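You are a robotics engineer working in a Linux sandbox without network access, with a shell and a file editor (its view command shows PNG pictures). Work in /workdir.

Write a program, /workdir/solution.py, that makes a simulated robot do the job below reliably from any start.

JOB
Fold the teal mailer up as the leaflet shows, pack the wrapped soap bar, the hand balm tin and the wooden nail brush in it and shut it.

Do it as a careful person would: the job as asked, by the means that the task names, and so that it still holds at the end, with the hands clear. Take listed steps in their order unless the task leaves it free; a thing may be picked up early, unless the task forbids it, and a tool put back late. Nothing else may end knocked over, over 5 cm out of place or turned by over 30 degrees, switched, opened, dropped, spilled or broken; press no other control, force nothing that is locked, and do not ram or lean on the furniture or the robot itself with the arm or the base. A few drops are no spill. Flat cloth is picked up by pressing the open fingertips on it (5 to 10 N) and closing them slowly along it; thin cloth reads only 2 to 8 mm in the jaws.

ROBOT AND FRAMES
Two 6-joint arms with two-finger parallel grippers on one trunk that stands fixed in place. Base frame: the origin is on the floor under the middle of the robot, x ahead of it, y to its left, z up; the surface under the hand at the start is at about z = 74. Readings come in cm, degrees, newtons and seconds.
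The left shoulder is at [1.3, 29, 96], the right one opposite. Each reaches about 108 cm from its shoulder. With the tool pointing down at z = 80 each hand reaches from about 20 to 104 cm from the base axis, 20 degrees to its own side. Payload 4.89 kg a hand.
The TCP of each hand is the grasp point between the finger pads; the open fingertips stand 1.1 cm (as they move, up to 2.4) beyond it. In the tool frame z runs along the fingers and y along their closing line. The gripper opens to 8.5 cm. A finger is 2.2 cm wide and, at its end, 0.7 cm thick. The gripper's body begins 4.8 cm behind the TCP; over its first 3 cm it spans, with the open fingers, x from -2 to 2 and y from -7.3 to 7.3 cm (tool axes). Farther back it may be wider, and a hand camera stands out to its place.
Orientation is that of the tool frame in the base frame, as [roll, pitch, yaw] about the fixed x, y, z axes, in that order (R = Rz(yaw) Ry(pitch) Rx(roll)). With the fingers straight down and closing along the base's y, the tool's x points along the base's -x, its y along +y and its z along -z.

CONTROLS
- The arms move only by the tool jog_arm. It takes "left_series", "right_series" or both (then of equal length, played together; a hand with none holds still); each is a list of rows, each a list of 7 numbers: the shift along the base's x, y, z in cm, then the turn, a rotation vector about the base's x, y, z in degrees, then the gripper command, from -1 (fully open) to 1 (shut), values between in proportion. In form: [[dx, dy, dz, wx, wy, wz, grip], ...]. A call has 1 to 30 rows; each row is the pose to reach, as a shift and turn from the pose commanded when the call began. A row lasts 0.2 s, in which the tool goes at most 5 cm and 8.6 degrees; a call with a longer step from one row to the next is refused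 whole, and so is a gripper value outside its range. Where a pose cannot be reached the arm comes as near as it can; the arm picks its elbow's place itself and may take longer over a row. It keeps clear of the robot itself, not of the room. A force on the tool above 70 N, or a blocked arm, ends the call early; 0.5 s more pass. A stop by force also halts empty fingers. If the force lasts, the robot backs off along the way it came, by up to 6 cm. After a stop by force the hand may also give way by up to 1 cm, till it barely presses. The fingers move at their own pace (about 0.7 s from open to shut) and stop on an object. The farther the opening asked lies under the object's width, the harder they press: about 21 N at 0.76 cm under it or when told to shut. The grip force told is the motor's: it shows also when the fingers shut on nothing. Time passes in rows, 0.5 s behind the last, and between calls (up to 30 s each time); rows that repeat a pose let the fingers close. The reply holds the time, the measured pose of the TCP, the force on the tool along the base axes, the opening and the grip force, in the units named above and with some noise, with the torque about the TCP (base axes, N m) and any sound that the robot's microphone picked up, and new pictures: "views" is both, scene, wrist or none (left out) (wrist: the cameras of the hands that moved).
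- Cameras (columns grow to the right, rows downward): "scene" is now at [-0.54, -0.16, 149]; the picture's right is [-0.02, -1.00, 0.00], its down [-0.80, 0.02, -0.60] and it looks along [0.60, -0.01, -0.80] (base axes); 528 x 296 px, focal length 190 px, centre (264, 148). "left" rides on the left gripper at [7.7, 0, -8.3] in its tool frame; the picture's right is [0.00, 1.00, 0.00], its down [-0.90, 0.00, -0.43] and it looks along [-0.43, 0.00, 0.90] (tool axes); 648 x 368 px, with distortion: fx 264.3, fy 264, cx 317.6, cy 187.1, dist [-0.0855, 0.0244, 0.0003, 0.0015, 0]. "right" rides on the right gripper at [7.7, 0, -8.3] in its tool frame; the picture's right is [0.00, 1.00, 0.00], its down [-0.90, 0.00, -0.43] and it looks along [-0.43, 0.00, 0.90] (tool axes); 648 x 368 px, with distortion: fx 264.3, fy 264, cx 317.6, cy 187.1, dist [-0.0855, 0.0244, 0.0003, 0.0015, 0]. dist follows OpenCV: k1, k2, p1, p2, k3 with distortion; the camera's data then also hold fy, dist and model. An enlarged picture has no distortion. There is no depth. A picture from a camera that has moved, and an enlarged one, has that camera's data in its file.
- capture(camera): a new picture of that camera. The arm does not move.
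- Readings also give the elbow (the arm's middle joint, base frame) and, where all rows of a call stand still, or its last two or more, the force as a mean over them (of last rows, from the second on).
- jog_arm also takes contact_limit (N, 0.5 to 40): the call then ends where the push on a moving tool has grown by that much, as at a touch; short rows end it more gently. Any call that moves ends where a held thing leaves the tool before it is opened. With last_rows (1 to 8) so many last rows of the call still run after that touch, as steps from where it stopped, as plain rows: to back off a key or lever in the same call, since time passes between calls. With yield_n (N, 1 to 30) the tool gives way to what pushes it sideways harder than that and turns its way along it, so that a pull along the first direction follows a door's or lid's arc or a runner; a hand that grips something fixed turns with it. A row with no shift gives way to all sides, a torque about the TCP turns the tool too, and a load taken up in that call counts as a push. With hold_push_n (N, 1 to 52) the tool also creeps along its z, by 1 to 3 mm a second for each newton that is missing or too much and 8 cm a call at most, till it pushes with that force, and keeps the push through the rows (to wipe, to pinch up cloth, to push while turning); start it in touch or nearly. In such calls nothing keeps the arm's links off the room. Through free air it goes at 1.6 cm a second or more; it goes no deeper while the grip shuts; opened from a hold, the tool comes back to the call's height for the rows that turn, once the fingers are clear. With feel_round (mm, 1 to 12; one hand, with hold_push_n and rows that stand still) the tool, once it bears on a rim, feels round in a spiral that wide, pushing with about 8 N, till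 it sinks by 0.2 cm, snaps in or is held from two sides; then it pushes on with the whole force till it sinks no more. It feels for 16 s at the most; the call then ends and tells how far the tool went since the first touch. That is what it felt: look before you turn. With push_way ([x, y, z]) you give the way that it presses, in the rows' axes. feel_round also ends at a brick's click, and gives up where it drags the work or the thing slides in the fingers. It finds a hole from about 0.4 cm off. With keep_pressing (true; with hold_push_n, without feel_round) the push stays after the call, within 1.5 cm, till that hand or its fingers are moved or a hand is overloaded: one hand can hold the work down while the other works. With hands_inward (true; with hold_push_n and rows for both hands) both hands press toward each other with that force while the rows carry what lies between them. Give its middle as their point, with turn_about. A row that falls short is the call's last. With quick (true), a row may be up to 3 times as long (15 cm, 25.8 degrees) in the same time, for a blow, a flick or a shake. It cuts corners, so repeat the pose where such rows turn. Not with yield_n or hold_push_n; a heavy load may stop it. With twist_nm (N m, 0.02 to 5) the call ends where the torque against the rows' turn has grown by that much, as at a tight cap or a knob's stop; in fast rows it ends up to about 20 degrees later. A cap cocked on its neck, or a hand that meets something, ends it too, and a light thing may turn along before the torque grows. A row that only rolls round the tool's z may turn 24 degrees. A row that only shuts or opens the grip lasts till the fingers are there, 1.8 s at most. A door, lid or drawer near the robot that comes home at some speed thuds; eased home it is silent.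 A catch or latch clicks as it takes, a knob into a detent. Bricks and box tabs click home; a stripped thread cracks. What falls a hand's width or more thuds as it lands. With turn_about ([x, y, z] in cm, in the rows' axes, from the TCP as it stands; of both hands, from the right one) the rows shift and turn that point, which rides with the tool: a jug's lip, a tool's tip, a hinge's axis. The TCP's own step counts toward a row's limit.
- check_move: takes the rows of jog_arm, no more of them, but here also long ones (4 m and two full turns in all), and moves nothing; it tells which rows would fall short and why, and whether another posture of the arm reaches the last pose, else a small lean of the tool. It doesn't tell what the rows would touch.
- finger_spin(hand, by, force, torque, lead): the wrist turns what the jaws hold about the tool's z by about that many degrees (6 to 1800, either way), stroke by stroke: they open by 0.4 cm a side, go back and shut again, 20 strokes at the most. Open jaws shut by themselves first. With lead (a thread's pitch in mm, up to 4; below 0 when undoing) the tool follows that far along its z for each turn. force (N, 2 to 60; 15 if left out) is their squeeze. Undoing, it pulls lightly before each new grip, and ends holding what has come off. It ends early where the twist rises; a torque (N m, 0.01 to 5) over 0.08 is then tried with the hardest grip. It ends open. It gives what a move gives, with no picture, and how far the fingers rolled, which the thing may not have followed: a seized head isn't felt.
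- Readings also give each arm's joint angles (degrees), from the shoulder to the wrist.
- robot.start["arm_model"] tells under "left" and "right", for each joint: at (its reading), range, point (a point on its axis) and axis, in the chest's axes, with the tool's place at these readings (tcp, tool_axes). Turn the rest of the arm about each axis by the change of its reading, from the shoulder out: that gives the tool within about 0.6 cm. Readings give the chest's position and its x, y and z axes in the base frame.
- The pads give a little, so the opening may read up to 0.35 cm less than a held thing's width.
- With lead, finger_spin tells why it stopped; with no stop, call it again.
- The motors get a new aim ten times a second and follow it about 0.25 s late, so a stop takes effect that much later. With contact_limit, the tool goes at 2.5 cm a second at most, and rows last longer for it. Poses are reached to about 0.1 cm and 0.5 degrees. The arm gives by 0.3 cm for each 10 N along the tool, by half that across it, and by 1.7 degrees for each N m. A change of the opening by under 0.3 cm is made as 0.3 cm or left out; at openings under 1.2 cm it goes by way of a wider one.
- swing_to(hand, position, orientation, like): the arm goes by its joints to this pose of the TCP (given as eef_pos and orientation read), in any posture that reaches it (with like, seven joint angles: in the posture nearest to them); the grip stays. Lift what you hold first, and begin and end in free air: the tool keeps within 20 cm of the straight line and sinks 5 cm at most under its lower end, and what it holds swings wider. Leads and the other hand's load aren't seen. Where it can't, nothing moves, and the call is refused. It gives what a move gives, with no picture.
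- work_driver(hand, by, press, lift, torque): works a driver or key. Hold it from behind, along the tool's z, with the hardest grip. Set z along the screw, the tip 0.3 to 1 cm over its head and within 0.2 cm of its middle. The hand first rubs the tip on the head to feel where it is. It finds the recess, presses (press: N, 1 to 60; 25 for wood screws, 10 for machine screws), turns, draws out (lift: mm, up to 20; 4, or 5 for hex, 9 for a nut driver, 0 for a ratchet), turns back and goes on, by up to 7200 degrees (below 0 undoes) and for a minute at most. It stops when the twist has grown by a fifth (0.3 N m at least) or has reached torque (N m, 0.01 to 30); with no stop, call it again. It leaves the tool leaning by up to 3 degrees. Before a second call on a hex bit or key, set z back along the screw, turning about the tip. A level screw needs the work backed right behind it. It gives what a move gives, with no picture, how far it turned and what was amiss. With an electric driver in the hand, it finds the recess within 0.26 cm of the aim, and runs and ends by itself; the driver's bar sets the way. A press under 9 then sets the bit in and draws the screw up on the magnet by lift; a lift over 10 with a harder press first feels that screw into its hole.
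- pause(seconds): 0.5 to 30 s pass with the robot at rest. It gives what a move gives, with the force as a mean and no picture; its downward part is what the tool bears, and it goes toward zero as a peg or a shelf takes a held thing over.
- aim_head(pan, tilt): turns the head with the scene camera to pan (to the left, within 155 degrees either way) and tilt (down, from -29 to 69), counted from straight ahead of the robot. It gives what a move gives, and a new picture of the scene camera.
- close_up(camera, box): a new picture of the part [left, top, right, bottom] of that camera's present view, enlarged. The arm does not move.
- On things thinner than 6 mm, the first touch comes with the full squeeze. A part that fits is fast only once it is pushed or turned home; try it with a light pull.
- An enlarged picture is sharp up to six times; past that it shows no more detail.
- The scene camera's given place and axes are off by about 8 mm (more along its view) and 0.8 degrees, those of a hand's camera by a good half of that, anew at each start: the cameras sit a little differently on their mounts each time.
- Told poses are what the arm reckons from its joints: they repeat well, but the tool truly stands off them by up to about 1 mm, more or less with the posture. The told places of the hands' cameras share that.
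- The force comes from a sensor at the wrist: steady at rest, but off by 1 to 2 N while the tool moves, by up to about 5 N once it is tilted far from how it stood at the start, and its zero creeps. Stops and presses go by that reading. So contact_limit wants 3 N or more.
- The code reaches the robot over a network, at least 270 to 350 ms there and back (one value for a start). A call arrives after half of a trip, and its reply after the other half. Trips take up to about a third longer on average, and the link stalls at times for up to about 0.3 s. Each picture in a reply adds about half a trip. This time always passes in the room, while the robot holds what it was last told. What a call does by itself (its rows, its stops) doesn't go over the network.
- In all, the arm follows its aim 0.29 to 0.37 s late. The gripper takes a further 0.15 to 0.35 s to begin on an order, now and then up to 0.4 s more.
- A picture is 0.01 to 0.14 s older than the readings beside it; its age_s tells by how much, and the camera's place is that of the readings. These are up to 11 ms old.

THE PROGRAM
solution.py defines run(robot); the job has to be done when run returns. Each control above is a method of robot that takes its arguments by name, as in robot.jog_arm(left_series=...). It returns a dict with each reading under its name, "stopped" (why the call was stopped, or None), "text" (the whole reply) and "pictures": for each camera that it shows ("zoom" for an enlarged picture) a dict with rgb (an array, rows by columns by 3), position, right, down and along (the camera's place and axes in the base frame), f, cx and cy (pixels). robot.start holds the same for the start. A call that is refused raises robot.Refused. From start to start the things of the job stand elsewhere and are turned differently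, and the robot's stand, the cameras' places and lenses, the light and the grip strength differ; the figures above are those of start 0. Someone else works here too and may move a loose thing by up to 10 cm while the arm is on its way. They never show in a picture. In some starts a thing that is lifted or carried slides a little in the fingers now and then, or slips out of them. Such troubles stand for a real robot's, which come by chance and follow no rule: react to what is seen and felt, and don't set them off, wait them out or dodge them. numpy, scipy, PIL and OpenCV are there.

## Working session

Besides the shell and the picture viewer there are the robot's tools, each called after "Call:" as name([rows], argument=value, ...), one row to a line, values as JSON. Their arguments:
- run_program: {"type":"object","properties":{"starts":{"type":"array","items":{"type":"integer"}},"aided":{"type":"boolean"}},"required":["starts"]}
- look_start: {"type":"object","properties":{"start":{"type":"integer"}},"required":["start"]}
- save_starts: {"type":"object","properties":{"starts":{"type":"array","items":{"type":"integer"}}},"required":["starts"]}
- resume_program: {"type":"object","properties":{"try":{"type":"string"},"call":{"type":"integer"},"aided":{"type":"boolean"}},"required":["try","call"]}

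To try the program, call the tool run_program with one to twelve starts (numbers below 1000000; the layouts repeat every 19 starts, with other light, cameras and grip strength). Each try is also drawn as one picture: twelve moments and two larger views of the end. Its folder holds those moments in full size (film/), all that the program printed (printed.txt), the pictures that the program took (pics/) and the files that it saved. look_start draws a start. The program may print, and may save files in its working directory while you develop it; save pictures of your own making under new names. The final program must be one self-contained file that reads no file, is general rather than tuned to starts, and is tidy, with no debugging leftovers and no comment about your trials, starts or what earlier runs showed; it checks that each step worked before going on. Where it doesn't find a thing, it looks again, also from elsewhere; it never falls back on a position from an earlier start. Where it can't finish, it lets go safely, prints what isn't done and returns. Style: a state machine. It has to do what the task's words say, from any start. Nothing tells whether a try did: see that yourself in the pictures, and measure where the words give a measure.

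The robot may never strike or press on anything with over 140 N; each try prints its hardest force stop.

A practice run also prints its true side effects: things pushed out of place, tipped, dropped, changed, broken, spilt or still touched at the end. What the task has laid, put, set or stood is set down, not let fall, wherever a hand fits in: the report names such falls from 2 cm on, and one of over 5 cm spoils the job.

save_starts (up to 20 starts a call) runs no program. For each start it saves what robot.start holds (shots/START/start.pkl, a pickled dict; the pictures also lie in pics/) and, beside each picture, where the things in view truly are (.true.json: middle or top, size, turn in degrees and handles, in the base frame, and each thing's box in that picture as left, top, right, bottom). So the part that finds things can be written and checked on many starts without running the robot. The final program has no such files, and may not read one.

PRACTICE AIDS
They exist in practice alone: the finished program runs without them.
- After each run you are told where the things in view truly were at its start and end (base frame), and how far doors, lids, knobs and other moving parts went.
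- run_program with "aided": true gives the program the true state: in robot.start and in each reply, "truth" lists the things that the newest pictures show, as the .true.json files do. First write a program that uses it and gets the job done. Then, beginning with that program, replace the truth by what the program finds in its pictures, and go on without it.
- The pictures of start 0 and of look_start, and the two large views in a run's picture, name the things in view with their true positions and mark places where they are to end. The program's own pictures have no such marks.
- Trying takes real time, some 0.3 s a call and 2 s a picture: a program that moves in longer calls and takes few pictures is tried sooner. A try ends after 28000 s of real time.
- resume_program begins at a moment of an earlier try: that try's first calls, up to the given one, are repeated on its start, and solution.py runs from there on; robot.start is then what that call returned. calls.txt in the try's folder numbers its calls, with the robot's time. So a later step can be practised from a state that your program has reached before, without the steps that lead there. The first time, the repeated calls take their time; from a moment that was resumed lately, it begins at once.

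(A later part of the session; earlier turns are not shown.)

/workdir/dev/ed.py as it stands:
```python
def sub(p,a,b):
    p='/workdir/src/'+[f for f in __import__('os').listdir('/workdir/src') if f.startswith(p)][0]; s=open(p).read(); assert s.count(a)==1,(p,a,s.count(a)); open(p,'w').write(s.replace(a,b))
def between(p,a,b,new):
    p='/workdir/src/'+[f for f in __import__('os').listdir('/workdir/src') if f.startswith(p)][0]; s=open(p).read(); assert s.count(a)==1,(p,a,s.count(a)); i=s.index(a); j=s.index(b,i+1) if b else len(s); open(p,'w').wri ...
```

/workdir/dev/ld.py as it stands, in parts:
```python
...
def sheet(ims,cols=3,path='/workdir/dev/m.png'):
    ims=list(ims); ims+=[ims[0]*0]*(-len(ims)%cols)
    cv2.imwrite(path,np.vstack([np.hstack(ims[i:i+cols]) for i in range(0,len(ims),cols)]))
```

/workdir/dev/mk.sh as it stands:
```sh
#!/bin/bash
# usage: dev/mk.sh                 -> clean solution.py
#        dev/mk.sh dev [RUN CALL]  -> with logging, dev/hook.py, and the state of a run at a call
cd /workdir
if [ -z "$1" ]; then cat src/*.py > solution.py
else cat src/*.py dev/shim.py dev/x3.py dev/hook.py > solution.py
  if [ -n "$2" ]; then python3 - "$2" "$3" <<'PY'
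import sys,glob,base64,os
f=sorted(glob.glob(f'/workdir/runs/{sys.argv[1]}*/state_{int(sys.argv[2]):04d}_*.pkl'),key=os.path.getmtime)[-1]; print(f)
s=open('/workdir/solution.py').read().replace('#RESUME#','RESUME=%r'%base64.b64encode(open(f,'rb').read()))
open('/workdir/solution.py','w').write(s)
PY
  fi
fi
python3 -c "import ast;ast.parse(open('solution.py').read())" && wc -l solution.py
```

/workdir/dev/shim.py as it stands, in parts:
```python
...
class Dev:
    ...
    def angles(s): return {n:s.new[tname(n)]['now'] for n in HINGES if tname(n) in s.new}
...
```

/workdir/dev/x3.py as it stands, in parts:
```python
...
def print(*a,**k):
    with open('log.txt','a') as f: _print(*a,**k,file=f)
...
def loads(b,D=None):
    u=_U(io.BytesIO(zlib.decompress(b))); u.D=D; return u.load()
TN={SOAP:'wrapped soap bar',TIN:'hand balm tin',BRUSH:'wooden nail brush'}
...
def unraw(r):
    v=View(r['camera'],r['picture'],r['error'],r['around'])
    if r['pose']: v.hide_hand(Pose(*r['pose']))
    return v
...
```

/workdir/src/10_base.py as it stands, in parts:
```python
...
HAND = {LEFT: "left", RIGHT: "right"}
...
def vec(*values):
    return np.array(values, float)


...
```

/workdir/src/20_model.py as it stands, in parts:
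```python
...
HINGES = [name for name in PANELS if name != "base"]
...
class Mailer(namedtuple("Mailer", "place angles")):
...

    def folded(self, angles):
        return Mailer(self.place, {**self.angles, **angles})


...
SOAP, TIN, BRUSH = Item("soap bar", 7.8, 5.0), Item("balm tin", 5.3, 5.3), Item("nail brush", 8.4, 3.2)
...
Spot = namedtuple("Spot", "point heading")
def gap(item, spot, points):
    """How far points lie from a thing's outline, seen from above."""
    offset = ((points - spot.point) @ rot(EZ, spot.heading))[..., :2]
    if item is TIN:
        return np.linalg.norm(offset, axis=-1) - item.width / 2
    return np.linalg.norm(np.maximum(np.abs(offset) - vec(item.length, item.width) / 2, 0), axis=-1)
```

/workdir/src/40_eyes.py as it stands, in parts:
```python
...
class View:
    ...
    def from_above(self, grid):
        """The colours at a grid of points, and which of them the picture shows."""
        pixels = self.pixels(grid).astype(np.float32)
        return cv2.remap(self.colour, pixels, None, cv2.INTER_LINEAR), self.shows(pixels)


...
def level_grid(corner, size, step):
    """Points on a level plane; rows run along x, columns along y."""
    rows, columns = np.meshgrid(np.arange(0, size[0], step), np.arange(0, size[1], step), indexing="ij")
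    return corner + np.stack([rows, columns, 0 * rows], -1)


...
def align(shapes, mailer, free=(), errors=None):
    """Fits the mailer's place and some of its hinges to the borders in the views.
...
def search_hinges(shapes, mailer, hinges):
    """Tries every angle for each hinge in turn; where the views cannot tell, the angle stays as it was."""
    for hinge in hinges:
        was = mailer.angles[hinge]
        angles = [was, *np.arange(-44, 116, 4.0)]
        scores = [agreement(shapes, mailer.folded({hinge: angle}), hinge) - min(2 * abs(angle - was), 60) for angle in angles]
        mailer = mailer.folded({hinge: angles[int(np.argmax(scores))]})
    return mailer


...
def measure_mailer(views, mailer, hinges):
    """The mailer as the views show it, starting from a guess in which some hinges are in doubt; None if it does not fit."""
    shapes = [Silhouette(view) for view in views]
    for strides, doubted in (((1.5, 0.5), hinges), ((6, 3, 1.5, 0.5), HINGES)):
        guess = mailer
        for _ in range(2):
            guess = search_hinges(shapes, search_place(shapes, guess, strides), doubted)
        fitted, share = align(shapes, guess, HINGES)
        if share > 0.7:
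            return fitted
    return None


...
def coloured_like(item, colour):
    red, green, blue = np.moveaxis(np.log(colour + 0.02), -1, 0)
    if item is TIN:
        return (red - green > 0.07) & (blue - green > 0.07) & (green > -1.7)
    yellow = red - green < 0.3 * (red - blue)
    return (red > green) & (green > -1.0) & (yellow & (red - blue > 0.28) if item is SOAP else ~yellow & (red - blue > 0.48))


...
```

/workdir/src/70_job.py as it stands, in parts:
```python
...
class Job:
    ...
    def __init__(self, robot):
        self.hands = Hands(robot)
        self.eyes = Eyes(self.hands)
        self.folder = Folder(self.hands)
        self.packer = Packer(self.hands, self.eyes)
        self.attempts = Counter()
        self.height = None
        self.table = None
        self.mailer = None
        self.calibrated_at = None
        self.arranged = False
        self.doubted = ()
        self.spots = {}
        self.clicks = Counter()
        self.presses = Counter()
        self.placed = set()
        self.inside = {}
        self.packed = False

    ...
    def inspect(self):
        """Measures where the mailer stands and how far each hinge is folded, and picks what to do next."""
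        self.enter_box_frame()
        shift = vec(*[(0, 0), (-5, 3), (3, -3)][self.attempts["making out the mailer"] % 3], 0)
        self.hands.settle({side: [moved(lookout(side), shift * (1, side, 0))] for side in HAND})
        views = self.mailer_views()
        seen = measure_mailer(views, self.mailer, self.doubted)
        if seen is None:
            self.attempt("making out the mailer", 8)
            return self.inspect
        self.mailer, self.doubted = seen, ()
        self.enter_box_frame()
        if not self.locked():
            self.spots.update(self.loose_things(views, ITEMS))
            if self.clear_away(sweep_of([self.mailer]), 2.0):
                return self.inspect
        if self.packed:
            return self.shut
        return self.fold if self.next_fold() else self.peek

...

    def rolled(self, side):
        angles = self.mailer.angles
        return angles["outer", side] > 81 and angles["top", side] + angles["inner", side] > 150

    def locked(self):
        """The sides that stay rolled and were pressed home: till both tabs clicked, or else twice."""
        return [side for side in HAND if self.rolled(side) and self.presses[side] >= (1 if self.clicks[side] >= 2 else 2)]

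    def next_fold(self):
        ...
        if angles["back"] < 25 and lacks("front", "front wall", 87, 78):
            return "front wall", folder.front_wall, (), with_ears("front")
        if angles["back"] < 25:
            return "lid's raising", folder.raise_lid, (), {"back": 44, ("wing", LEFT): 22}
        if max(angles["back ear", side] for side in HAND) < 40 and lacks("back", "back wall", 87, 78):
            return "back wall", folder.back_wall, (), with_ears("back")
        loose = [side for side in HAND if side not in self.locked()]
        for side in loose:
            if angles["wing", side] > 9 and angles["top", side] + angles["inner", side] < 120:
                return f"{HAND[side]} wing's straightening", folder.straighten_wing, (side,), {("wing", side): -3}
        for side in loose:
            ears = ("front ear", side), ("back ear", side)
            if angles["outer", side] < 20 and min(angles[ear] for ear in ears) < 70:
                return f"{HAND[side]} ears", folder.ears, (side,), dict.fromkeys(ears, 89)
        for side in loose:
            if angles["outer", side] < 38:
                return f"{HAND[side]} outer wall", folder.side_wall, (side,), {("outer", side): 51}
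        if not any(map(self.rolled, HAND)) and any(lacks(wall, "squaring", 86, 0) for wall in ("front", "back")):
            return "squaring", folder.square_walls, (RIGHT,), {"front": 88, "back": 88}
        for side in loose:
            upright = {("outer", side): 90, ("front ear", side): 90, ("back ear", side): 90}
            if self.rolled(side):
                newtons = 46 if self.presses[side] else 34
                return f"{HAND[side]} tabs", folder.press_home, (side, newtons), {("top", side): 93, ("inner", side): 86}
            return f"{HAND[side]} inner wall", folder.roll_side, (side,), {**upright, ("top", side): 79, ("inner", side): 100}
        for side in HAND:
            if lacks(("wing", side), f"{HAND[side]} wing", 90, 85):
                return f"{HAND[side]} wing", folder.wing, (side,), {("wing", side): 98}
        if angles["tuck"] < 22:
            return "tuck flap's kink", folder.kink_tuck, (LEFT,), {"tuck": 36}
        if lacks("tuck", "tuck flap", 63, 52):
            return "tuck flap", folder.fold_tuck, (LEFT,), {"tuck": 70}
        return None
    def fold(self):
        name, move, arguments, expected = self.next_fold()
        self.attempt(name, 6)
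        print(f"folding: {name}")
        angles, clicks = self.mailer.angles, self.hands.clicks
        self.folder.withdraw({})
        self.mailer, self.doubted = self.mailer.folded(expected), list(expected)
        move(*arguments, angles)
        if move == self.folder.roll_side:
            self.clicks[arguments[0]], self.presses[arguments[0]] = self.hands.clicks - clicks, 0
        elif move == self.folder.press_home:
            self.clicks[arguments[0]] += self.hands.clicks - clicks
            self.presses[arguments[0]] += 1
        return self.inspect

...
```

```bash
cd /workdir && python3 - <<'E'
import sys; sys.path.insert(0,'dev')
from ed import *
sub('20','''    def folded(self, angles):''','''    def upright(self, side):
        """Whether a side wall stands; it springs back unless its tabs hold it."""
        return self.angles["outer", side] > 81

    def hidden(self):
        """The hinges that lie out of sight in standing side walls."""
        return [(name, side) for side in HAND if self.upright(side) for name in ("front ear", "back ear", "top", "inner")]

    def folded(self, angles):''')
sub('40','''    for hinge in hinges:
        was = mailer.angles[hinge]
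''','''    for hinge in hinges:
        if hinge in mailer.hidden():
            continue
        was = mailer.angles[hinge]
''')
sub('40','align(shapes, guess, HINGES)','align(shapes, guess, [hinge for hinge in HINGES if hinge not in guess.hidden()])')
between('70','    def rolled(self','    def locked','''    def rolled(self, side):
        return side in self.pinched and self.mailer.upright(side)

''')
sub('70','''            self.clicks[arguments[0]], self.presses[arguments[0]] = self.hands.clicks - clicks, 0
''','''            self.clicks[arguments[0]], self.presses[arguments[0]] = self.hands.clicks - clicks, 0
            self.pinched.add(arguments[0])
''')
sub('70','        self.presses = Counter()\n','        self.pinched = set()\n        self.presses = Counter()\n')
sub('70','''        self.mailer, self.doubted = seen, ()
''','''        self.mailer, self.doubted = seen, ()
        self.pinched = set(filter(seen.upright, self.pinched))
''')
sub('70','''    def rolled(self, side):
        return side in self.pinched and self.mailer.upright(side)

''','')
sub('70','[side for side in HAND if self.rolled(side) and self.presses','[side for side in self.pinched if self.presses')
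sub('70','if not any(map(self.rolled, HAND)) and any','if not self.pinched and any')
sub('70','            if self.rolled(side):\n','            if side in self.pinched:\n')
sub('70','if angles["wing", side] > 9 and angles["top", side] + angles["inner", side] < 120:','if angles["wing", side] > 9 and side not in self.pinched:')
sub('70','''            upright = {("outer", side): 90, ("front ear", side): 90, ("back ear", side): 90}
            if side''','''            rolled = {(name, side): 90 for name in ("outer", "front ear", "back ear", "top", "inner")}
            if side''')
sub('70','(side, newtons), {("top", side): 93, ("inner", side): 86}','(side, newtons), rolled')
sub('70','(side,), {**upright, ("top", side): 79, ("inner", side): 100}','(side,), rolled')
E
dev/mk.sh dev 059_start12 172
```

```text
/workdir/runs/059_start12/state_0172_fold.pkl
1824 solution.py
```

Call:
resume_program(try="059_start12", call=172, aided=true)

```text
start 12: the program ran to its end; ended at 1274 s after 301 calls; force stops 1, the hardest at 70 N; side effects: none; picture: runs/063_start12/film.png
truly, at the start (base frame, cm): teal mailer middle [53.2, 3.0, 74.1], turned -87.0 degrees; wrapped soap bar middle [43.5, 34.6, 75.0], turned -22.0 degrees; teal mailer inside top [53.6, 3.0, 74.3], turned -87.0 degrees; hand balm tin middle [64.5, -27.9, 74.9], turned 95.0 degrees; wooden nail brush middle [45.6, -28.2, 75.0], turned -145.0 degrees; teal mailer left inner wall middle [52.1, 24.2, 74.1], turned to 0.0 degrees (shut 90.0, open 0.0); teal mailer left wall top middle [52.2, 20.7, 74.1], turned to 0.0 degrees (shut 90.0, open 0.0); teal mailer left back ear middle [62.2, 17.0, 74.1], turned to 0.0 degrees (shut 90.0, open 0.0); teal mailer left outer wall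 middle [52.4, 17.1, 74.1], turned to 0.0 degrees (shut 90.0, open 0.0); teal mailer left lid wing middle [72.3, 16.2, 74.1], turned to 0.0 degrees (shut 90.0, open 0.0); teal mailer left front ear middle [42.7, 16.0, 74.1], turned to -0.0 degrees (shut 90.0, open 0.0); teal mailer right inner wall middle [54.3, -18.2, 74.1], turned to 0.0 degrees (shut 90.0, open 0.0); leaflet middle [87.0, -32.5, 87.3], turned -94.0 degrees; teal mailer right wall top middle [54.1, -14.7, 74.1], turned to 0.0 degrees (shut 90.0, open 0.0); teal mailer back wall middle [63.1, 3.5, 74.1], turned to -0.0 degrees (shut 90.0, open 0.0); teal mailer right outer wall middle [53.9, -11.1, 74.1], turned to 0.0 degrees (shut 90.0, open 0.0)
truly, at the end (base frame, cm): teal mailer middle [54.2, 3.3, 74.1], turned -90.0 degrees; wrapped soap bar middle [54.4, 8.4, 75.3], turned -4.0 degrees; teal mailer inside top [54.6, 3.3, 74.3], turned -90.0 degrees; hand balm tin middle [52.9, 0.5, 75.2], turned 26.0 degrees; wooden nail brush middle [42.7, -32.2, 75.0], turned -90.0 degrees; teal mailer left lid wing middle [58.4, 12.7, 87.3], turned to 98.7 degrees (shut 90.0, open 0.0); teal mailer right lid wing middle [58.5, -5.9, 87.3], turned to 101.3 degrees (shut 90.0, open 0.0); teal mailer left wall top middle [54.1, 13.9, 80.6], turned to 93.7 degrees (shut 90.0, open 0.0); teal mailer right wall top middle [54.2, -7.2, 80.6], turned to 93.8 degrees (shut 90.0, open 0.0); teal mailer tuck flap middle [58.1, 3.3, 94.7], turned to 67.0 degrees (shut 90.0, open 0.0); teal mailer left outer wall middle [54.1, 14.2, 77.4], turned to 89.6 degrees (shut 90.0, open 0.0); teal mailer left inner wall middle [54.1, 13.5, 77.4], turned to 85.7 degrees (shut 90.0, open 0.0); teal mailer right outer wall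 middle [54.2, -7.5, 77.4], turned to 89.6 degrees (shut 90.0, open 0.0); teal mailer right inner wall middle [54.2, -6.8, 77.4], turned to 85.5 degrees (shut 90.0, open 0.0); teal mailer lid middle [60.9, 3.4, 87.1], turned to 1.2 degrees (shut 90.0, open 0.0)
truly, parts that move: teal mailer left inner wall turns from 90 (shut) to 0 (open) degrees: 0 at the start, 0 to 109.7 on the way, 85.7 at the end; teal mailer left wall top turns from 90 (shut) to 0 (open) degrees: 0 at the start, 0 to 99.3 on the way, 93.7 at the end; teal mailer left back ear turns from 90 (shut) to 0 (open) degrees: 0 at the start, 0 to 90.2 on the way, 89.6 at the end; teal mailer left outer wall turns from 90 (shut) to 0 (open) degrees: 0 at the start, 0 to 90.4 on the way, 89.6 at the end; teal mailer left lid wing turns from 90 (shut) to 0 (open) degrees: 0 at the start, -14.8 to 171.5 on the way, 98.7 at the end; teal mailer left front ear turns from 90 (shut) to 0 (open) degrees: -0 at the start, -0 to 90.5 on the way, 89.6 at the end; teal mailer right inner wall turns from 90 (shut) to 0 (open) degrees: 0 at the start, 0 to 99.5 on the way, 85.5 at the end; teal mailer right wall top turns from 90 (shut) to 0 (open) degrees: 0 at the start, 0 to 99.4 on the way, 93.8 at the end
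```

```bash
cd /workdir; cat runs/063_start12/log.txt | sed 's/ \+/ /g' | cut -c1-240
```

```text
[172 t=481] folding: left wing's straightening
 see 0.7s [54.14 3.01 73.95 0.77] d=[ 0.04 0.01 -0. -0.23] front=89 back=84(86) tuck=4(-0) fearL=95(89!) bearL=94(90) outerL=51 fearR=91 bearR=95(91) outerR=50 
[185 t=516] folding: left inner wall
 # 191 STOP stopped in row 9 (left hand): the held thing left the tool; 
 see 0.6s [54.21 3.01 73.95 0.67] d=[ 0.11 0.01 -0. -0.33] front=88 back=85(86) tuck=4(-0) fearL=90 bearL=90 outerL=90 topL=90(79!) innerL=90(101!) fearR=91 bearR=95(91) outerR=50 
[201 t=563] folding: left tabs
 # 204 heard: click, click
 see 0.7s [54.21 3.02 73.95 0.68] d=[ 0.11 0.02 -0. -0.32] front=88 back=86(88) tuck=3(-0) fearL=90 bearL=90 outerL=90 topL=90(94) innerL=90(85) fearR=91 bearR=95(91) outerR=50 
[210 t=584] folding: right inner wall
 # 216 heard: click, click
 see 0.6s [54.25 3.03 73.95 0.66] d=[ 0.15 0.03 -0. -0.34] front=90 back=86(89) lid=4(-0) fearL=90 bearL=90 outerL=89 topL=90(94) innerL=90(86) fearR=90 bearR=90 outerR=89 topR=90(81!) innerR=90(98!) 
[225 t=632] folding: right tabs
 see 0.6s [54.25 3.04 73.95 0.64] d=[ 0.15 0.04 -0. -0.36] front=90 back=86(89) lid=5(-0) fearL=90 bearL=90 outerL=89 topL=90(94) innerL=90(86) fearR=90 bearR=90 outerR=89 topR=90(94) innerR=90(85) 
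[234 t=653] folding: left wing
 see 0.6s [54.27 3.03 73.95 0.76] d=[ 0.17 0.03 -0. -0.24] front=90 back=89 fearL=90 bearL=90 wingL=103 outerL=89 topL=90(94) innerL=90(86) fearR=90 bearR=90 outerR=89 topR=90(94) innerR=90(85) 
[246 t=690] folding: right wing
 see 0.6s [54.27 3.02 73.95 0.8 ] d=[ 0.17 0.02 -0. -0.2 ] front=90 back=89 tuck=3(-0) fearL=90 bearL=90 wingL=106(99!) outerL=89 topL=90(94) innerL=90(86) fearR=90 bearR=90 wingR=107(101) outerR=90 topR=90(94) innerR=90(85) 
[258 t=726] folding: tuck flap's kink
 see 0.6s [54.24 3.15 73.95 0.68] d=[ 0.14 0.05 -0. -0.32] front=91 back=89 lid=3(1) tuck=36(33) fearL=90 bearL=90 wingL=109(99!) outerL=89 topL=90(94) innerL=90(86) fearR=90 bearR=90 wingR=109(101!) outerR=89 topR=90(94) innerR=90(86) 
[271 t=767] folding: tuck flap
 see 0.7s [54.29 3.24 73.95 0.34] d=[ 0.09 0.04 -0. 0.34] front=90 back=88 lid=4(1) tuck=69(67) fearL=90 bearL=90 wingL=112(99!) outerL=89 topL=90(94) innerL=90(86) fearR=90 bearR=90 wingR=110(101!) outerR=89 topR=90(94) innerR=90(86) 
[283 t=804] peek
 item soap bar None true [41.5, 37.7, 75.0] -22.0
 item balm tin None true [64.5, -27.9, 74.9] 95.0
 item nail brush None true [43.0, -31.8, 75.0] -146.0
[285 t=811] pack
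 item soap bar [42.02 37.54] -22 true [41.5, 37.7, 75.0] -22.0
[296 t=835] pack
packing the soap bar
 item soap bar [41.88 37.5 ] -90 true [41.9, 37.9, 75.0] -90.0
 see 0.4s [54.3 3.34 73.95 0.28] d=[ 0.1 0.04 -0. 0.28] front=90 back=88 lid=4(1) tuck=69(67) fearL=90 bearL=90 wingL=115(99!) outerL=90 topL=90(94) innerL=90(86) fearR=90 bearR=90 wingR=111(101!) outerR=89 topR=90(94) innerR=90(86) 
[313 t=880] peek
 item soap bar None true [54.1, 7.8, 75.3] 1.0
 item balm tin None true [64.5, -27.9, 74.9] 95.0
 item nail brush None true [43.0, -31.8, 75.0] -146.0
[315 t=886] pack
packing the balm tin
 item balm tin [ 64.69 -27.31] 0 true [64.5, -27.9, 74.9] 95.0
 # 335 STOP stopped in row 18 (right hand): the force on the tool passed
setback at 335: a move ended early: stopped in row 18 (right hand): the force on the tool passed its limit at 70 N (the readings are from after the stop); the commanded pose is now the measured one
[335 t=929] recover
 see 0.4s [54.31 3.35 73.95 0.33] d=[ 0.11 0.05 -0. 0.33] front=90 back=88(89) lid=5(1) tuck=69(67) fearL=90 bearL=90 wingL=118(99!) outerL=89 topL=90(94) innerL=90(86) fearR=90 bearR=90 wingR=112(101!) outerR=89 topR=90(94) innerR=90(86) 
[341 t=939] peek
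 item soap bar [54.89 8.39] -5 true [54.4, 8.4, 75.3] -4.0
 item balm tin [53.36 0.31] 0 true [52.9, 0.4, 75.2] 26.0
 item nail brush None true [43.0, -31.8, 75.0] -146.0
[343 t=945] pack
 item nail brush [ 43.48 -31.5 ] 34 true [43.0, -31.8, 75.0] -146.0
[354 t=970] pack
packing the nail brush
 item nail brush [ 43.19 -31.56] -90 true [43.2, -32.1, 75.0] -90.0
setback at 363: the nail brush met something on its way into the tray
[363 t=997] recover
 see 0.4s [54.32 3.35 73.95 0.25] d=[ 0.12 0.05 -0. 0.25] front=91 back=88(89) lid=4(1) tuck=70(67) fearL=90 bearL=90 wingL=121(99!) outerL=89 topL=90(94) innerL=90(86) fearR=90 bearR=90 wingR=114(101!) outerR=89 topR=90(94) innerR=90(86) 
[372 t=1020] peek
 item soap bar None true [54.4, 8.4, 75.3] -4.0
 item balm tin [53.38 0.29] 0 true [52.9, 0.4, 75.2] 26.0
 item nail brush None true [43.1, -32.1, 75.0] -90.0
[374 t=1026] pack
packing the nail brush
 item nail brush [ 43.06 -31.5 ] -90 true [43.1, -32.1, 75.0] -90.0
setback at 391: the nail brush met something on its way into the tray
[391 t=1062] recover
 see 0.4s [54.3 3.34 73.95 0.34] d=[ 0.1 0.04 -0. 0.34] front=91 back=88(89) lid=4(1) tuck=70(67) fearL=90 bearL=90 wingL=124(99!) outerL=89 topL=90(94) innerL=90(86) fearR=90 bearR=90 wingR=115(101!) outerR=89 topR=90(94) innerR=90(86) 
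[400 t=1085] peek
 item soap bar [54.78 8.35] -4 true [54.4, 8.4, 75.3] -4.0
 item balm tin [53.37 0.28] 0 true [52.9, 0.4, 75.2] 26.0
 item nail brush None true [43.1, -32.1, 75.0] -90.0
[402 t=1091] pack
packing the nail brush
 item nail brush [ 43. -31.56] -90 true [43.1, -32.1, 75.0] -90.0
setback at 411: the nail brush met something on its way into the tray
[411 t=1118] recover
 see 0.4s [54.31 3.36 73.95 0.26] d=[ 0.11 0.06 -0. 0.26] front=91 back=88(89) lid=4(1) tuck=71(67) fearL=90 bearL=90 wingL=127(99!) outerL=90 topL=90(94) innerL=90(86) fearR=90 bearR=90 wingR=116(101!) outerR=89 topR=90(94) innerR=90(86) 
[420 t=1141] peek
 item soap bar [54.82 8.39] -4 true [54.4, 8.4, 75.3] -4.0
 item balm tin [53.37 0.3 ] 0 true [52.9, 0.4, 75.2] 26.0
 item nail brush None true [43.0, -32.1, 75.0] -90.0
[422 t=1147] pack
packing the nail brush
 item nail brush [ 42.94 -31.56] -90 true [43.0, -32.1, 75.0] -90.0
setback at 431: the nail brush met something on its way into the tray
[431 t=1174] recover
 see 0.4s [54.3 3.36 73.95 0.35] d=[ 0.1 0.06 -0. 0.35] front=91 back=88(89) lid=4(1) tuck=71(67) fearL=90 bearL=90 wingL=130(99!) outerL=90 topL=90(94) innerL=90(86) fearR=90 bearR=90 wingR=117(101!) outerR=89 topR=90(94) innerR=90(86) 
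[440 t=1197] peek
 item soap bar None true [54.4, 8.4, 75.3] -4.0
 item balm tin [53.36 0.3 ] 0 true [52.9, 0.5, 75.2] 26.0
 item nail brush None true [42.9, -32.2, 75.0] -90.0
[442 t=1203] pack
packing the nail brush
 item nail brush [ 42.81 -31.62] -90 true [42.9, -32.2, 75.0] -90.0
setback at 459: the nail brush met something on its way into the tray
[459 t=1238] recover
 see 0.4s [54.32 3.34 73.95 0.37] d=[ 0.12 0.04 -0. 0.37] front=91 back=88(89) lid=4(1) tuck=70(67) fearL=90 bearL=90 wingL=133(99!) outerL=89 topL=90(94) innerL=90(86) fearR=90 bearR=90 wingR=118(101!) outerR=90 topR=90(94) innerR=90(86) 
[468 t=1262] peek
 item soap bar [54.96 8.33] -5 true [54.4, 8.4, 75.3] -4.0
 item balm tin [53.38 0.28] 0 true [52.9, 0.5, 75.2] 26.0
 item nail brush None true [42.7, -32.2, 75.0] -90.0
[470 t=1268] pack
stopped, as packing the nail brush failed 6 times: the nail brush is not packed; the balm tin is not packed; the lid is not shut
```

```bash
cd /workdir; awk '$1>=296 && $1<=363' runs/063_start12/moves.txt | cut -c1-170 | grep -v "capture\|close_up"; ls runs/063_start12/pics | grep png | tr '\n' ' ' | cut -c1-1500
```

```text
296 jog_arm t=835  | L*(41.9 37.3 91.8) F(-1 1 -0) w5.60 | R (42.0 -31.0 107.4) F(-0 -1 -1) w0.00  
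297 jog_arm t=839  | L*(42.0 37.0 107.4) F(-0 1 -0) w0.00 | R*(42.0 -31.0 107.4) F(-1 -1 -0) w0.00  
299 jog_arm t=844  | L*(42.4 37.6 90.2) F(-0 0 1) w8.21 | R (42.0 -31.0 107.4) F(-1 -0 -0) w0.00  
301 jog_arm t=846  | L*(41.9 38.0 78.5) F(-0 0 0) w8.21 | R (42.0 -31.0 107.4) F(-0 -1 -1) w0.00  
302 jog_arm t=849 contact_limit | L*(41.9 38.0 75.9) F(-0 1 0) w8.21 | R (42.0 -31.0 107.4) F(-1 -1 -1) w0.00  
303 jog_arm t=851  | L*(41.8 38.4 76.8) F(-0 0 0) w4.99 | R (42.0 -31.0 107.4) F(-1 -1 -1) w0.00  
304 jog_arm t=858  | L*(52.1 6.0 84.6) F(-2 0 2) w4.99 | R (42.0 -31.0 107.4) F(-1 -0 -1) w0.00  
305 jog_arm t=862 contact_limit | L*(53.8 6.1 78.5) F(-2 0 2) w4.99 | R (42.0 -31.0 107.4) F(-0 -0 -1) w0.00  
306 jog_arm t=864 contact_limit | L*(53.8 6.0 77.2) F(-1 0 3) w4.99 | R (42.0 -31.0 107.4) F(-0 -0 -1) w0.00  hand): the force on the too 
307 jog_arm t=866  | L*(53.9 6.0 77.1) F(-1 -0 3) w5.60 | R (42.0 -31.0 107.4) F(-1 -0 -1) w0.00  
308 jog_arm t=873  | L*(46.0 3.1 85.8) F(-1 -0 3) w0.00 | R (42.0 -31.0 107.4) F(-1 -0 -1) w0.00  
309 jog_arm t=876  | L*(48.0 30.2 96.4) F(-0 -0 -0) w0.00 | R (42.0 -31.0 107.4) F(0 -0 -1) w0.00  
310 jog_arm t=880  | L*(54.1 22.5 109.4) F(-1 0 0) w0.00 | R*(54.4 -16.0 109.3) F(-0 -1 -1) w0.00  
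314 jog_arm t=886  | L*(51.3 5.3 105.4) F(-0 1 0) w0.00 | R*(48.4 -23.7 96.4) F(-0 -1 -1) w0.00  
316 jog_arm t=890  | L*(41.9 37.0 107.3) F(-1 -1 0) w0.00 | R*(42.0 -30.9 107.3) F(0 -0 -2) w0.00  
320 jog_arm t=894  | L*(62.1 37.0 107.4) F(-1 0 0) w0.00 | R*(62.0 -31.0 107.4) F(-1 -1 -0) w0.00  
324 jog_arm t=899  | L*(41.9 37.1 107.3) F(0 0 1) w0.00 | R*(42.0 -31.1 107.4) F(-1 -1 -0) w0.00  
326 jog_arm t=902  | L (42.0 37.1 107.3) F(-0 0 0) w0.00 | R*(65.0 -27.9 90.0) F(-2 -1 -0) w8.47  
328 jog_arm t=905  | L (42.0 37.0 107.3) F(0 -0 0) w0.00 | R*(64.5 -27.7 78.3) F(1 -0 -0) w8.47  
329 jog_arm t=908 contact_limit | L (42.0 37.0 107.3) F(-0 0 1) w0.00 | R*(64.5 -27.8 75.8) F(1 0 -1) w8.47  
330 jog_arm t=910  | L (42.0 37.0 107.3) F(-0 0 0) w0.00 | R*(64.4 -28.2 76.8) F(-0 -0 -0) w5.28  
331 jog_arm t=916  | L (42.0 37.0 107.3) F(-0 -0 0) w0.00 | R*(52.1 0.5 84.5) F(0 1 2) w5.28  
332 jog_arm t=920 contact_limit | L (42.0 37.0 107.3) F(-1 -0 0) w0.00 | R*(52.4 0.5 78.4) F(-0 3 2) w5.28  
333 jog_arm t=923 contact_limit | L (42.0 37.0 107.3) F(-1 0 1) w0.00 | R*(52.4 0.5 77.1) F(-0 2 3) w5.28 t hand): the force on the to 
334 jog_arm t=925  | L (42.0 37.0 107.3) F(-0 0 0) w0.00 | R*(52.5 0.5 76.9) F(-0 2 3) w5.97  
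335 jog_arm t=929  | L (42.0 37.1 107.3) F(-1 0 1) w0.00 | R*(52.2 3.7 78.1) F(1 1 5) w0.00 ht hand): the force on the t 
336 jog_arm t=933  | L (42.0 37.0 107.3) F(-0 0 0) w0.00 | R*(48.5 3.6 88.2) F(-0 2 2) w0.00  
337 jog_arm t=936  | L*(48.2 30.3 96.4) F(-0 0 0) w0.00 | R*(48.4 -23.7 96.4) F(-1 -0 -0) w0.00  
338 jog_arm t=939  | L*(54.2 22.6 109.4) F(-1 0 0) w0.00 | R*(54.4 -15.9 109.4) F(-1 -0 -1) w0.00  
342 jog_arm t=945  | L*(51.3 5.3 105.4) F(-0 0 1) w0.00 | R*(48.5 -23.6 96.3) F(-1 -1 -1) w0.00  
344 jog_arm t=949  | L*(42.0 36.9 107.4) F(0 -0 1) w0.00 | R*(42.0 -31.0 107.3) F(1 -0 0) w0.00  
346 jog_arm t=952  | L (42.0 37.0 107.4) F(-0 -0 1) w0.00 | R*(43.2 -31.6 90.8) F(-1 -1 0) w6.35  
348 jog_arm t=955  | L (42.0 36.9 107.4) F(-1 0 1) w0.00 | R*(43.5 -31.5 79.2) F(-0 0 -0) w6.35  
349 jog_arm t=957 contact_limit | L (42.0 36.9 107.4) F(-0 0 1) w0.00 | R*(43.5 -31.5 76.6) F(-0 0 -1) w6.35  
350 jog_arm t=960  | L (42.0 36.9 107.4) F(-0 0 1) w0.00 | R*(43.5 -31.5 77.2) F(0 -0 -0) w3.19  
351 jog_arm t=963  | L (42.0 36.9 107.4) F(-0 0 1) w0.00 | R*(43.3 -31.5 78.4) F(-1 -1 -0) w3.19  
352 jog_arm t=966 contact_limit | L (42.0 36.9 107.4) F(-0 -0 1) w0.00 | R*(43.2 -31.5 77.2) F(-0 -1 0) w3.19 t hand): the force on the to 
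353 jog_arm t=968  | L (42.0 36.9 107.4) F(-1 -0 1) w0.00 | R*(43.2 -31.5 77.2) F(-0 -1 -1) w3.77  
354 jog_arm t=970  | L (42.0 36.9 107.4) F(-1 0 1) w0.00 | R*(43.2 -31.5 92.2) F(-0 -1 -1) w3.80  
355 jog_arm t=974  | L*(42.0 37.0 107.4) F(-0 0 0) w0.00 | R*(42.0 -31.0 107.4) F(-0 -0 -1) w0.00  
357 jog_arm t=978  | L (42.0 37.0 107.4) F(-0 -0 1) w0.00 | R*(43.5 -31.8 90.8) F(-1 -1 -1) w6.35  
359 jog_arm t=981  | L (42.0 37.0 107.4) F(0 -0 1) w0.00 | R*(43.3 -32.3 79.0) F(0 -1 -2) w6.35  
360 jog_arm t=984 contact_limit | L (42.0 37.0 107.4) F(-0 0 1) w0.00 | R*(43.2 -32.3 76.4) F(0 -1 -1) w6.35  
361 jog_arm t=986  | L (42.0 37.0 107.4) F(-0 0 1) w0.00 | R*(43.2 -32.6 76.9) F(0 -1 -1) w3.19  
362 jog_arm t=993  | L (42.0 37.0 107.4) F(-0 -0 0) w0.00 | R*(52.0 3.3 84.7) F(0 2 2) w3.19  
363 jog_arm t=997 contact_limit | L (42.0 37.0 107.4) F(-0 0 0) w0.00 | R*(53.7 3.3 79.1) F(0 2 3) w3.19 ht hand): the force on the t 
213_zoom.png 225_left.png 226_right.png 227_zoom.png 242_left.png 243_right.png 244_zoom.png 252_left.png 253_right.png 254_zoom.png 268_left.png 269_right.png 270_zoom.png 278_left.png 279_right.png 280_zoom.png 291_left.png 292_right.png 293_zoom.png 304_left.png 305_right.png 306_zoom.png 318_left.png 319_right.png 320_zoom.png 331_left.png 332_right.png 333_zoom.png 335_left.png 337_zoom.png 339_left.png 349_zoom.png 351_left.png 363_left.png 364_right.png 365_zoom.png 367_left.png 369_zoom.png 370_left.png 371_right.png 373_zoom.png 374_left.png 375_right.png 377_zoom.png 379_right.png 392_left.png 393_right.png 394_zoom.png 396_left.png 398_zoom.png 400_right.png 409_zoom.png 412_right.png 424_left.png 425_right.png 426_zoom.png 428_left.png 431_zoom.png 432_left.png 433_right.png 435_zoom.png 436_left.png 437_right.png 439_zoom.png 441_right.png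 454_left.png 455_right.png 456_zoom.png 458_left.png 460_zoom.png 462_right.png 474_left.png 475_right.png 477_zoom.png 479_left.png 481_zoom.png 483_right.png 495_left.png 496_right.png 497_zoom.png 500_left.png 502_zoom.png 503_left.png 504_right.png 506_zoom.png 507_left.png 508_right.png 510_zoom.png 512_right.png 524_left.png 525_right.png 526_zoom.png 529_left.png 531_zoom.png 
```

```bash
cd /workdir && python3 - <<'E'
import cv2,numpy as np
fs=['367_left','396_left','392_left','394_zoom','369_zoom','349_zoom']
ims=[cv2.resize(cv2.imread(f'runs/063_start12/pics/{f}.png'),(648,368)) for f in fs]
cv2.imwrite('dev/m.png',np.vstack([np.hstack(ims[i:i+2]) for i in (0,2,4)]))
E
```

```text
(no output)
```

View /workdir/dev/m.png

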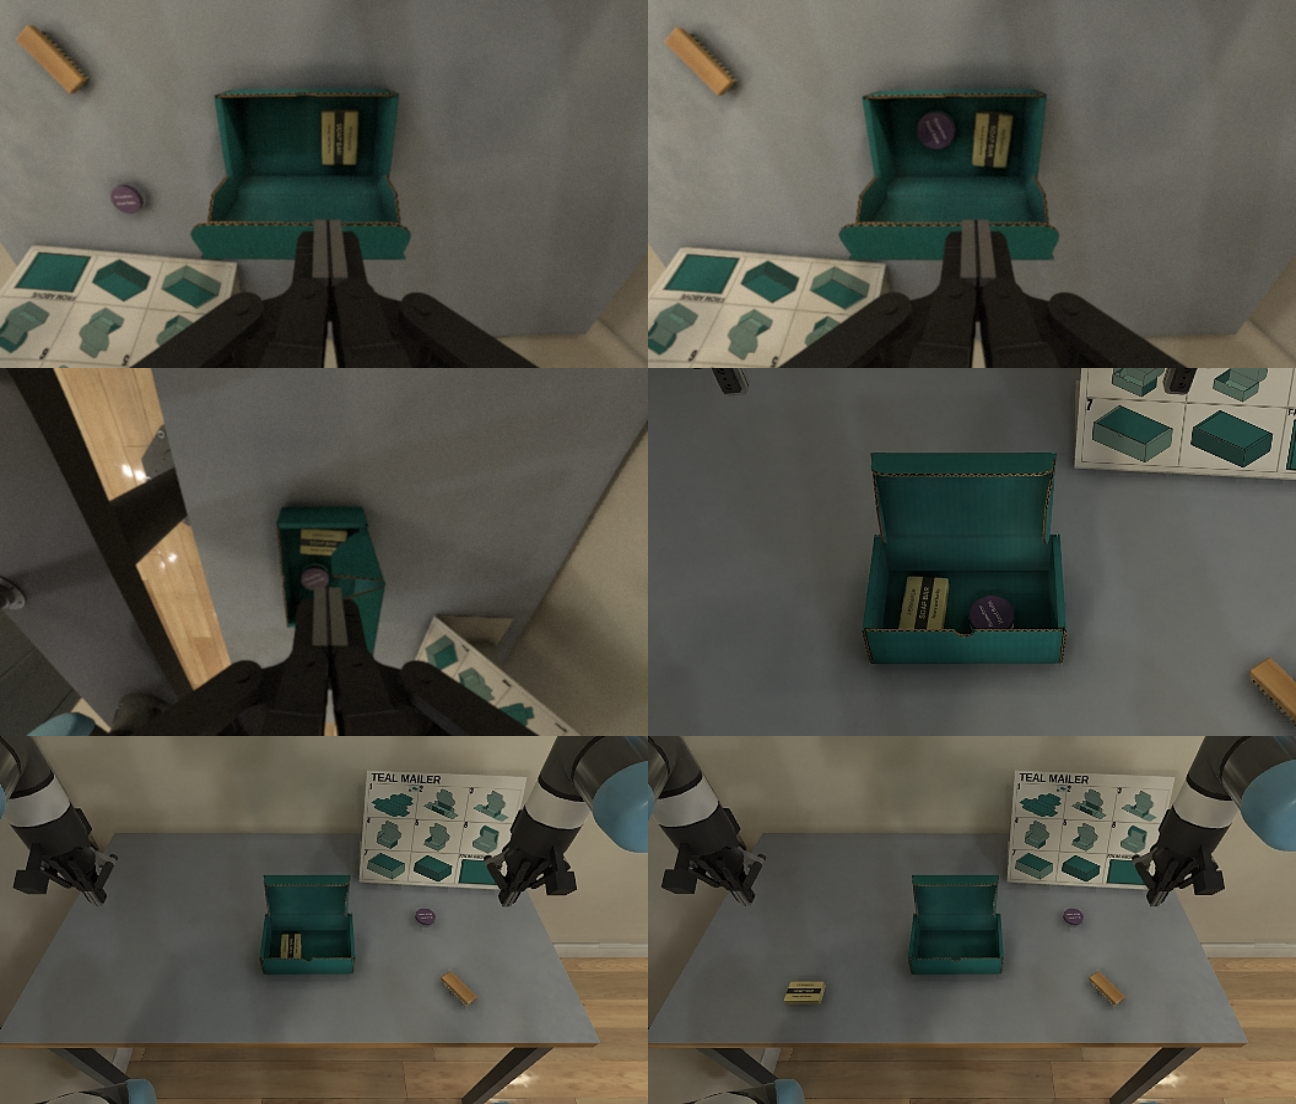

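```bash
cd /workdir/dev && cat > v4.py <<'E'
from ld import *
ims=[]
for f in sorted(glob.glob('/workdir/runs/063*/item_*soap.pkl')):
    o=loads(open(f,'rb').read()); v=unraw(o['view']); t=o['T'][TN[SOAP]]
    c=np.array(t['centre']); g=level_grid(vec(c[0]-6,c[1]-6,c[2]+1),(12,12),0.125); col,_=v.from_above(g)
    m=gap(SOAP,Spot(c,t['yaw']),g)<=0
    L=np.log(col[m]+0.02); r,gg,b=L.T
    print(f[-18:],'green',np.percentile(gg,[10,50,90]),'r-g',np.percentile(r-gg,[10,50,90]),'r-b',np.percentile(r-b,[10,50,90]))
    im=np.clip(col*200,0,255).astype(np.uint8)[...,::-1]; k=coloured_like(SOAP,col)
    ims.append(cv2.resize(np.hstack([im,im*k[...,None]]),None,fx=2,fy=2))
sheet(ims,3)
E
python3 v4.py; cat dry.py | head -80
```

```text
"""dry run of Folder stages: hand-hand gap, IK, clearance; active hinges are pushed kinematically"""
import sys; sys.path.insert(0,'/workdir/dev')
from chk import *
import chk
A=load(); globals().update({k:v for k,v in A.items() if not k.startswith('__')})
def sub(h): return [n for n in PANELS if n==h or (PANELS[n].parent and h in chain(n))]
def chain(n):
    o=[]
    while n: o.append(n); n=PANELS[n].parent
    return o
def sh(n): return (n[0].replace('front ','f').replace('back ','b')+'LR'[n[1]<0]) if isinstance(n,tuple) else n
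def cp(p): return (p.tip-p.R[:,2]*reach(p.width),p.R,p.width)
class Dry(Hands):
    def __init__(s,angles,active=(),c=(53,5),limits={},start=None,quiet=False):
        s.origin,s.axes=np.zeros(3),np.eye(3); s.goal={}; s.width={}; s.ang=dict(angles); s.active=list(active); s.c=c; s.lim=limits; s.n=0; s.quiet=quiet
        s.rest={h:angles.get(h,0) for h in active}; s.frames=[]; s.q={}; s.reply={}; s.pressing={}
        for k in HAND: s.set(k,(start or {}).get(k) or standby(k))
    def set(s,k,p): s.goal[k]=s._in_base(p); s.width[k]=p.width
    def crowding(s,k,p): return 0.0
    def resync(s,k): pass
    def measured(s,k): return s.pose(k)
    def opening(s,k): return s.width[k]
    def force(s,k): return s.pressing.get(k,np.zeros(3))
    def call(s,name,**kw): return {'stopped':None,'text':''}
    def press(s,k,n,way=-EZ,rows=5,then=()):
        s.pressing[k]=-n*way
        if way[2]==-1: p=s.pose(k); s.set(k,moved(p,-0.3*EZ))
        if then: s.move({k:list(then)})
    def feel(s,k,way,limit=3,pace=.25):
        p=s.pose(k)
        if way[2]<0 and p.tip[2]+way[2]<0: way=way*p.tip[2]/-way[2]
        s.move({k:[moved(p,way)]}); return True
    def pen(s,poses,h):
        F=fold_frames(s.ang); P=np.vstack([panel_pts(n)@F[n][0].T+F[n][1] for n in sub(h)]); best=(9,'')
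        for p in poses:
            for n,c,R,hh in wboxes(p):
                best=min(best,(sdf_box(P,c,R,hh).min()-CARD/2,n))
        return best
    def move(s,paths,**o):
        s.n+=1
        steps={k:s._steps(k,[p._replace(pace=min(p.pace,1.0),wait=0) for p in path]) for k,path in paths.items()}
        N=max(map(len,steps.values())); gap=(99,); low=arm=99; ymax=0; cl={}; qs={k:[] for k in paths}; bad=[]; push=set()
        for i in range(N):
            for k,st in steps.items(): s.set(k,st[min(i,len(st)-1)])
            P={k:cp(s.pose(k)) for k in HAND}
            for h in s.active:
                while s.ang.get(h,0)>s.rest[h]:
                    s.ang[h]-=1
                    if s.pen([P[k] for k in paths],h)[0]<0: s.ang[h]+=1; break
                a0=s.ang.get(h,0)
                while s.ang.get(h,0)<min(s.lim.get(h,140),a0+25):
                    d,part=s.pen([P[k] for k in paths],h)
                    if d>-0.12: break
                    s.ang[h]=s.ang.get(h,0)+1; push.add(part)
                s.rest[h]=max(s.rest[h],.6*(s.ang.get(h,0)-6.5))
                s.mx=getattr(s,'mx',{}); s.mx[h]=max(s.mx.get(h,0),s.ang.get(h,0))
            if np.linalg.norm(P[1][0]-P[-1][0])<45: gap=min(gap,hands_gap(P[1],P[-1]))
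            C=card(s.ang)
            for k in HAND:
                for (part,pn),d in clear(P[k],s.ang,C=C).items():
                    if part in('pad','backing','follower') and (pn=='table' or pn=='base' or any(pn in sub(h) for h in s.active)) and d>-0.45: continue
                    key=('LR'[k<0],pn); cl[key]=min(cl.get(key,(99,)),(round(d,1),part))
            for k in paths:
                q,ok=joints(HAND[k],P[k],s.c,s.q.get(k)); s.q[k]=q; qs[k].append(q); L=ARMS[HAND[k]].lim
                if not ok or (q<L[:,0]+3).any() or (q>L[:,1]-3).any(): bad.append((HAND[k],i,np.round(q)))
            SK={}
            for k in HAND:
                if k not in s.q: s.q[k]=joints(HAND[k],P[k],s.c)[0]
                SK[k]=skeleton(HAND[k],s.q[k],s.c)[2:]; low=min(low,SK[k][1:4,2].min())
                ymax=max(ymax,(SK[k][:4,1]+[6,6,6,5]).max()+s.c[1]); SK[k]=np.vstack([np.linspace(a,b,8) for a,b in zip(SK[k],SK[k][1:])])
            arm=min(arm,np.linalg.norm(SK[1][:,None]-SK[-1],axis=2).min())
            s.frames.append((dict(s.ang),[P[1],P[-1]],s.n))
        w=sorted(cl.items(),key=lambda e:e[1])[:5]
        if not s.quiet:
            print(f"m{s.n} f{len(s.frames)}",''.join('LR'[k<0] for k in paths),*(['gap',gap] if gap[0]<6 else []),*([f'LOW {low:.0f}'] if low<14 else []),*([f'Y {ymax:.0f}'] if ymax>62 else []),*([f'ARMS {arm:.0f}'] if arm<22 else []),' '.join(f"{a}.{v[1]}/{sh(b)}={v[0]}" for (a,b),v in w if v[0]<1.5),'|',' '.join(f'{sh(h)}={s.ang.get(h,0):.0f}({s.mx[h]:.0f})' for h in s.active),*push,
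              *[f"j5 {np.array(v)[:,4].min():.0f}..{np.array(v)[:,4].max():.0f} j6 {np.array(v)[:,5].min():.0f}..{np.array(v)[:,5].max():.0f}" for v in qs.values() if np.array(v)[:,4].min()<20 or np.array(v)[:,4].max()>160 or np.abs(np.array(v)[:,5]).max()>160], ('BAD',len(bad),bad[len(bad)//2]) if bad else '')
        return False
    def show(s,idx,cols=3,**kw): sheet([render(s.frames[i][0],s.frames[i][1],**kw) for i in idx],cols)
A['DBG']=lambda *a,**k:None
def dry(angles,active,**kw):
```

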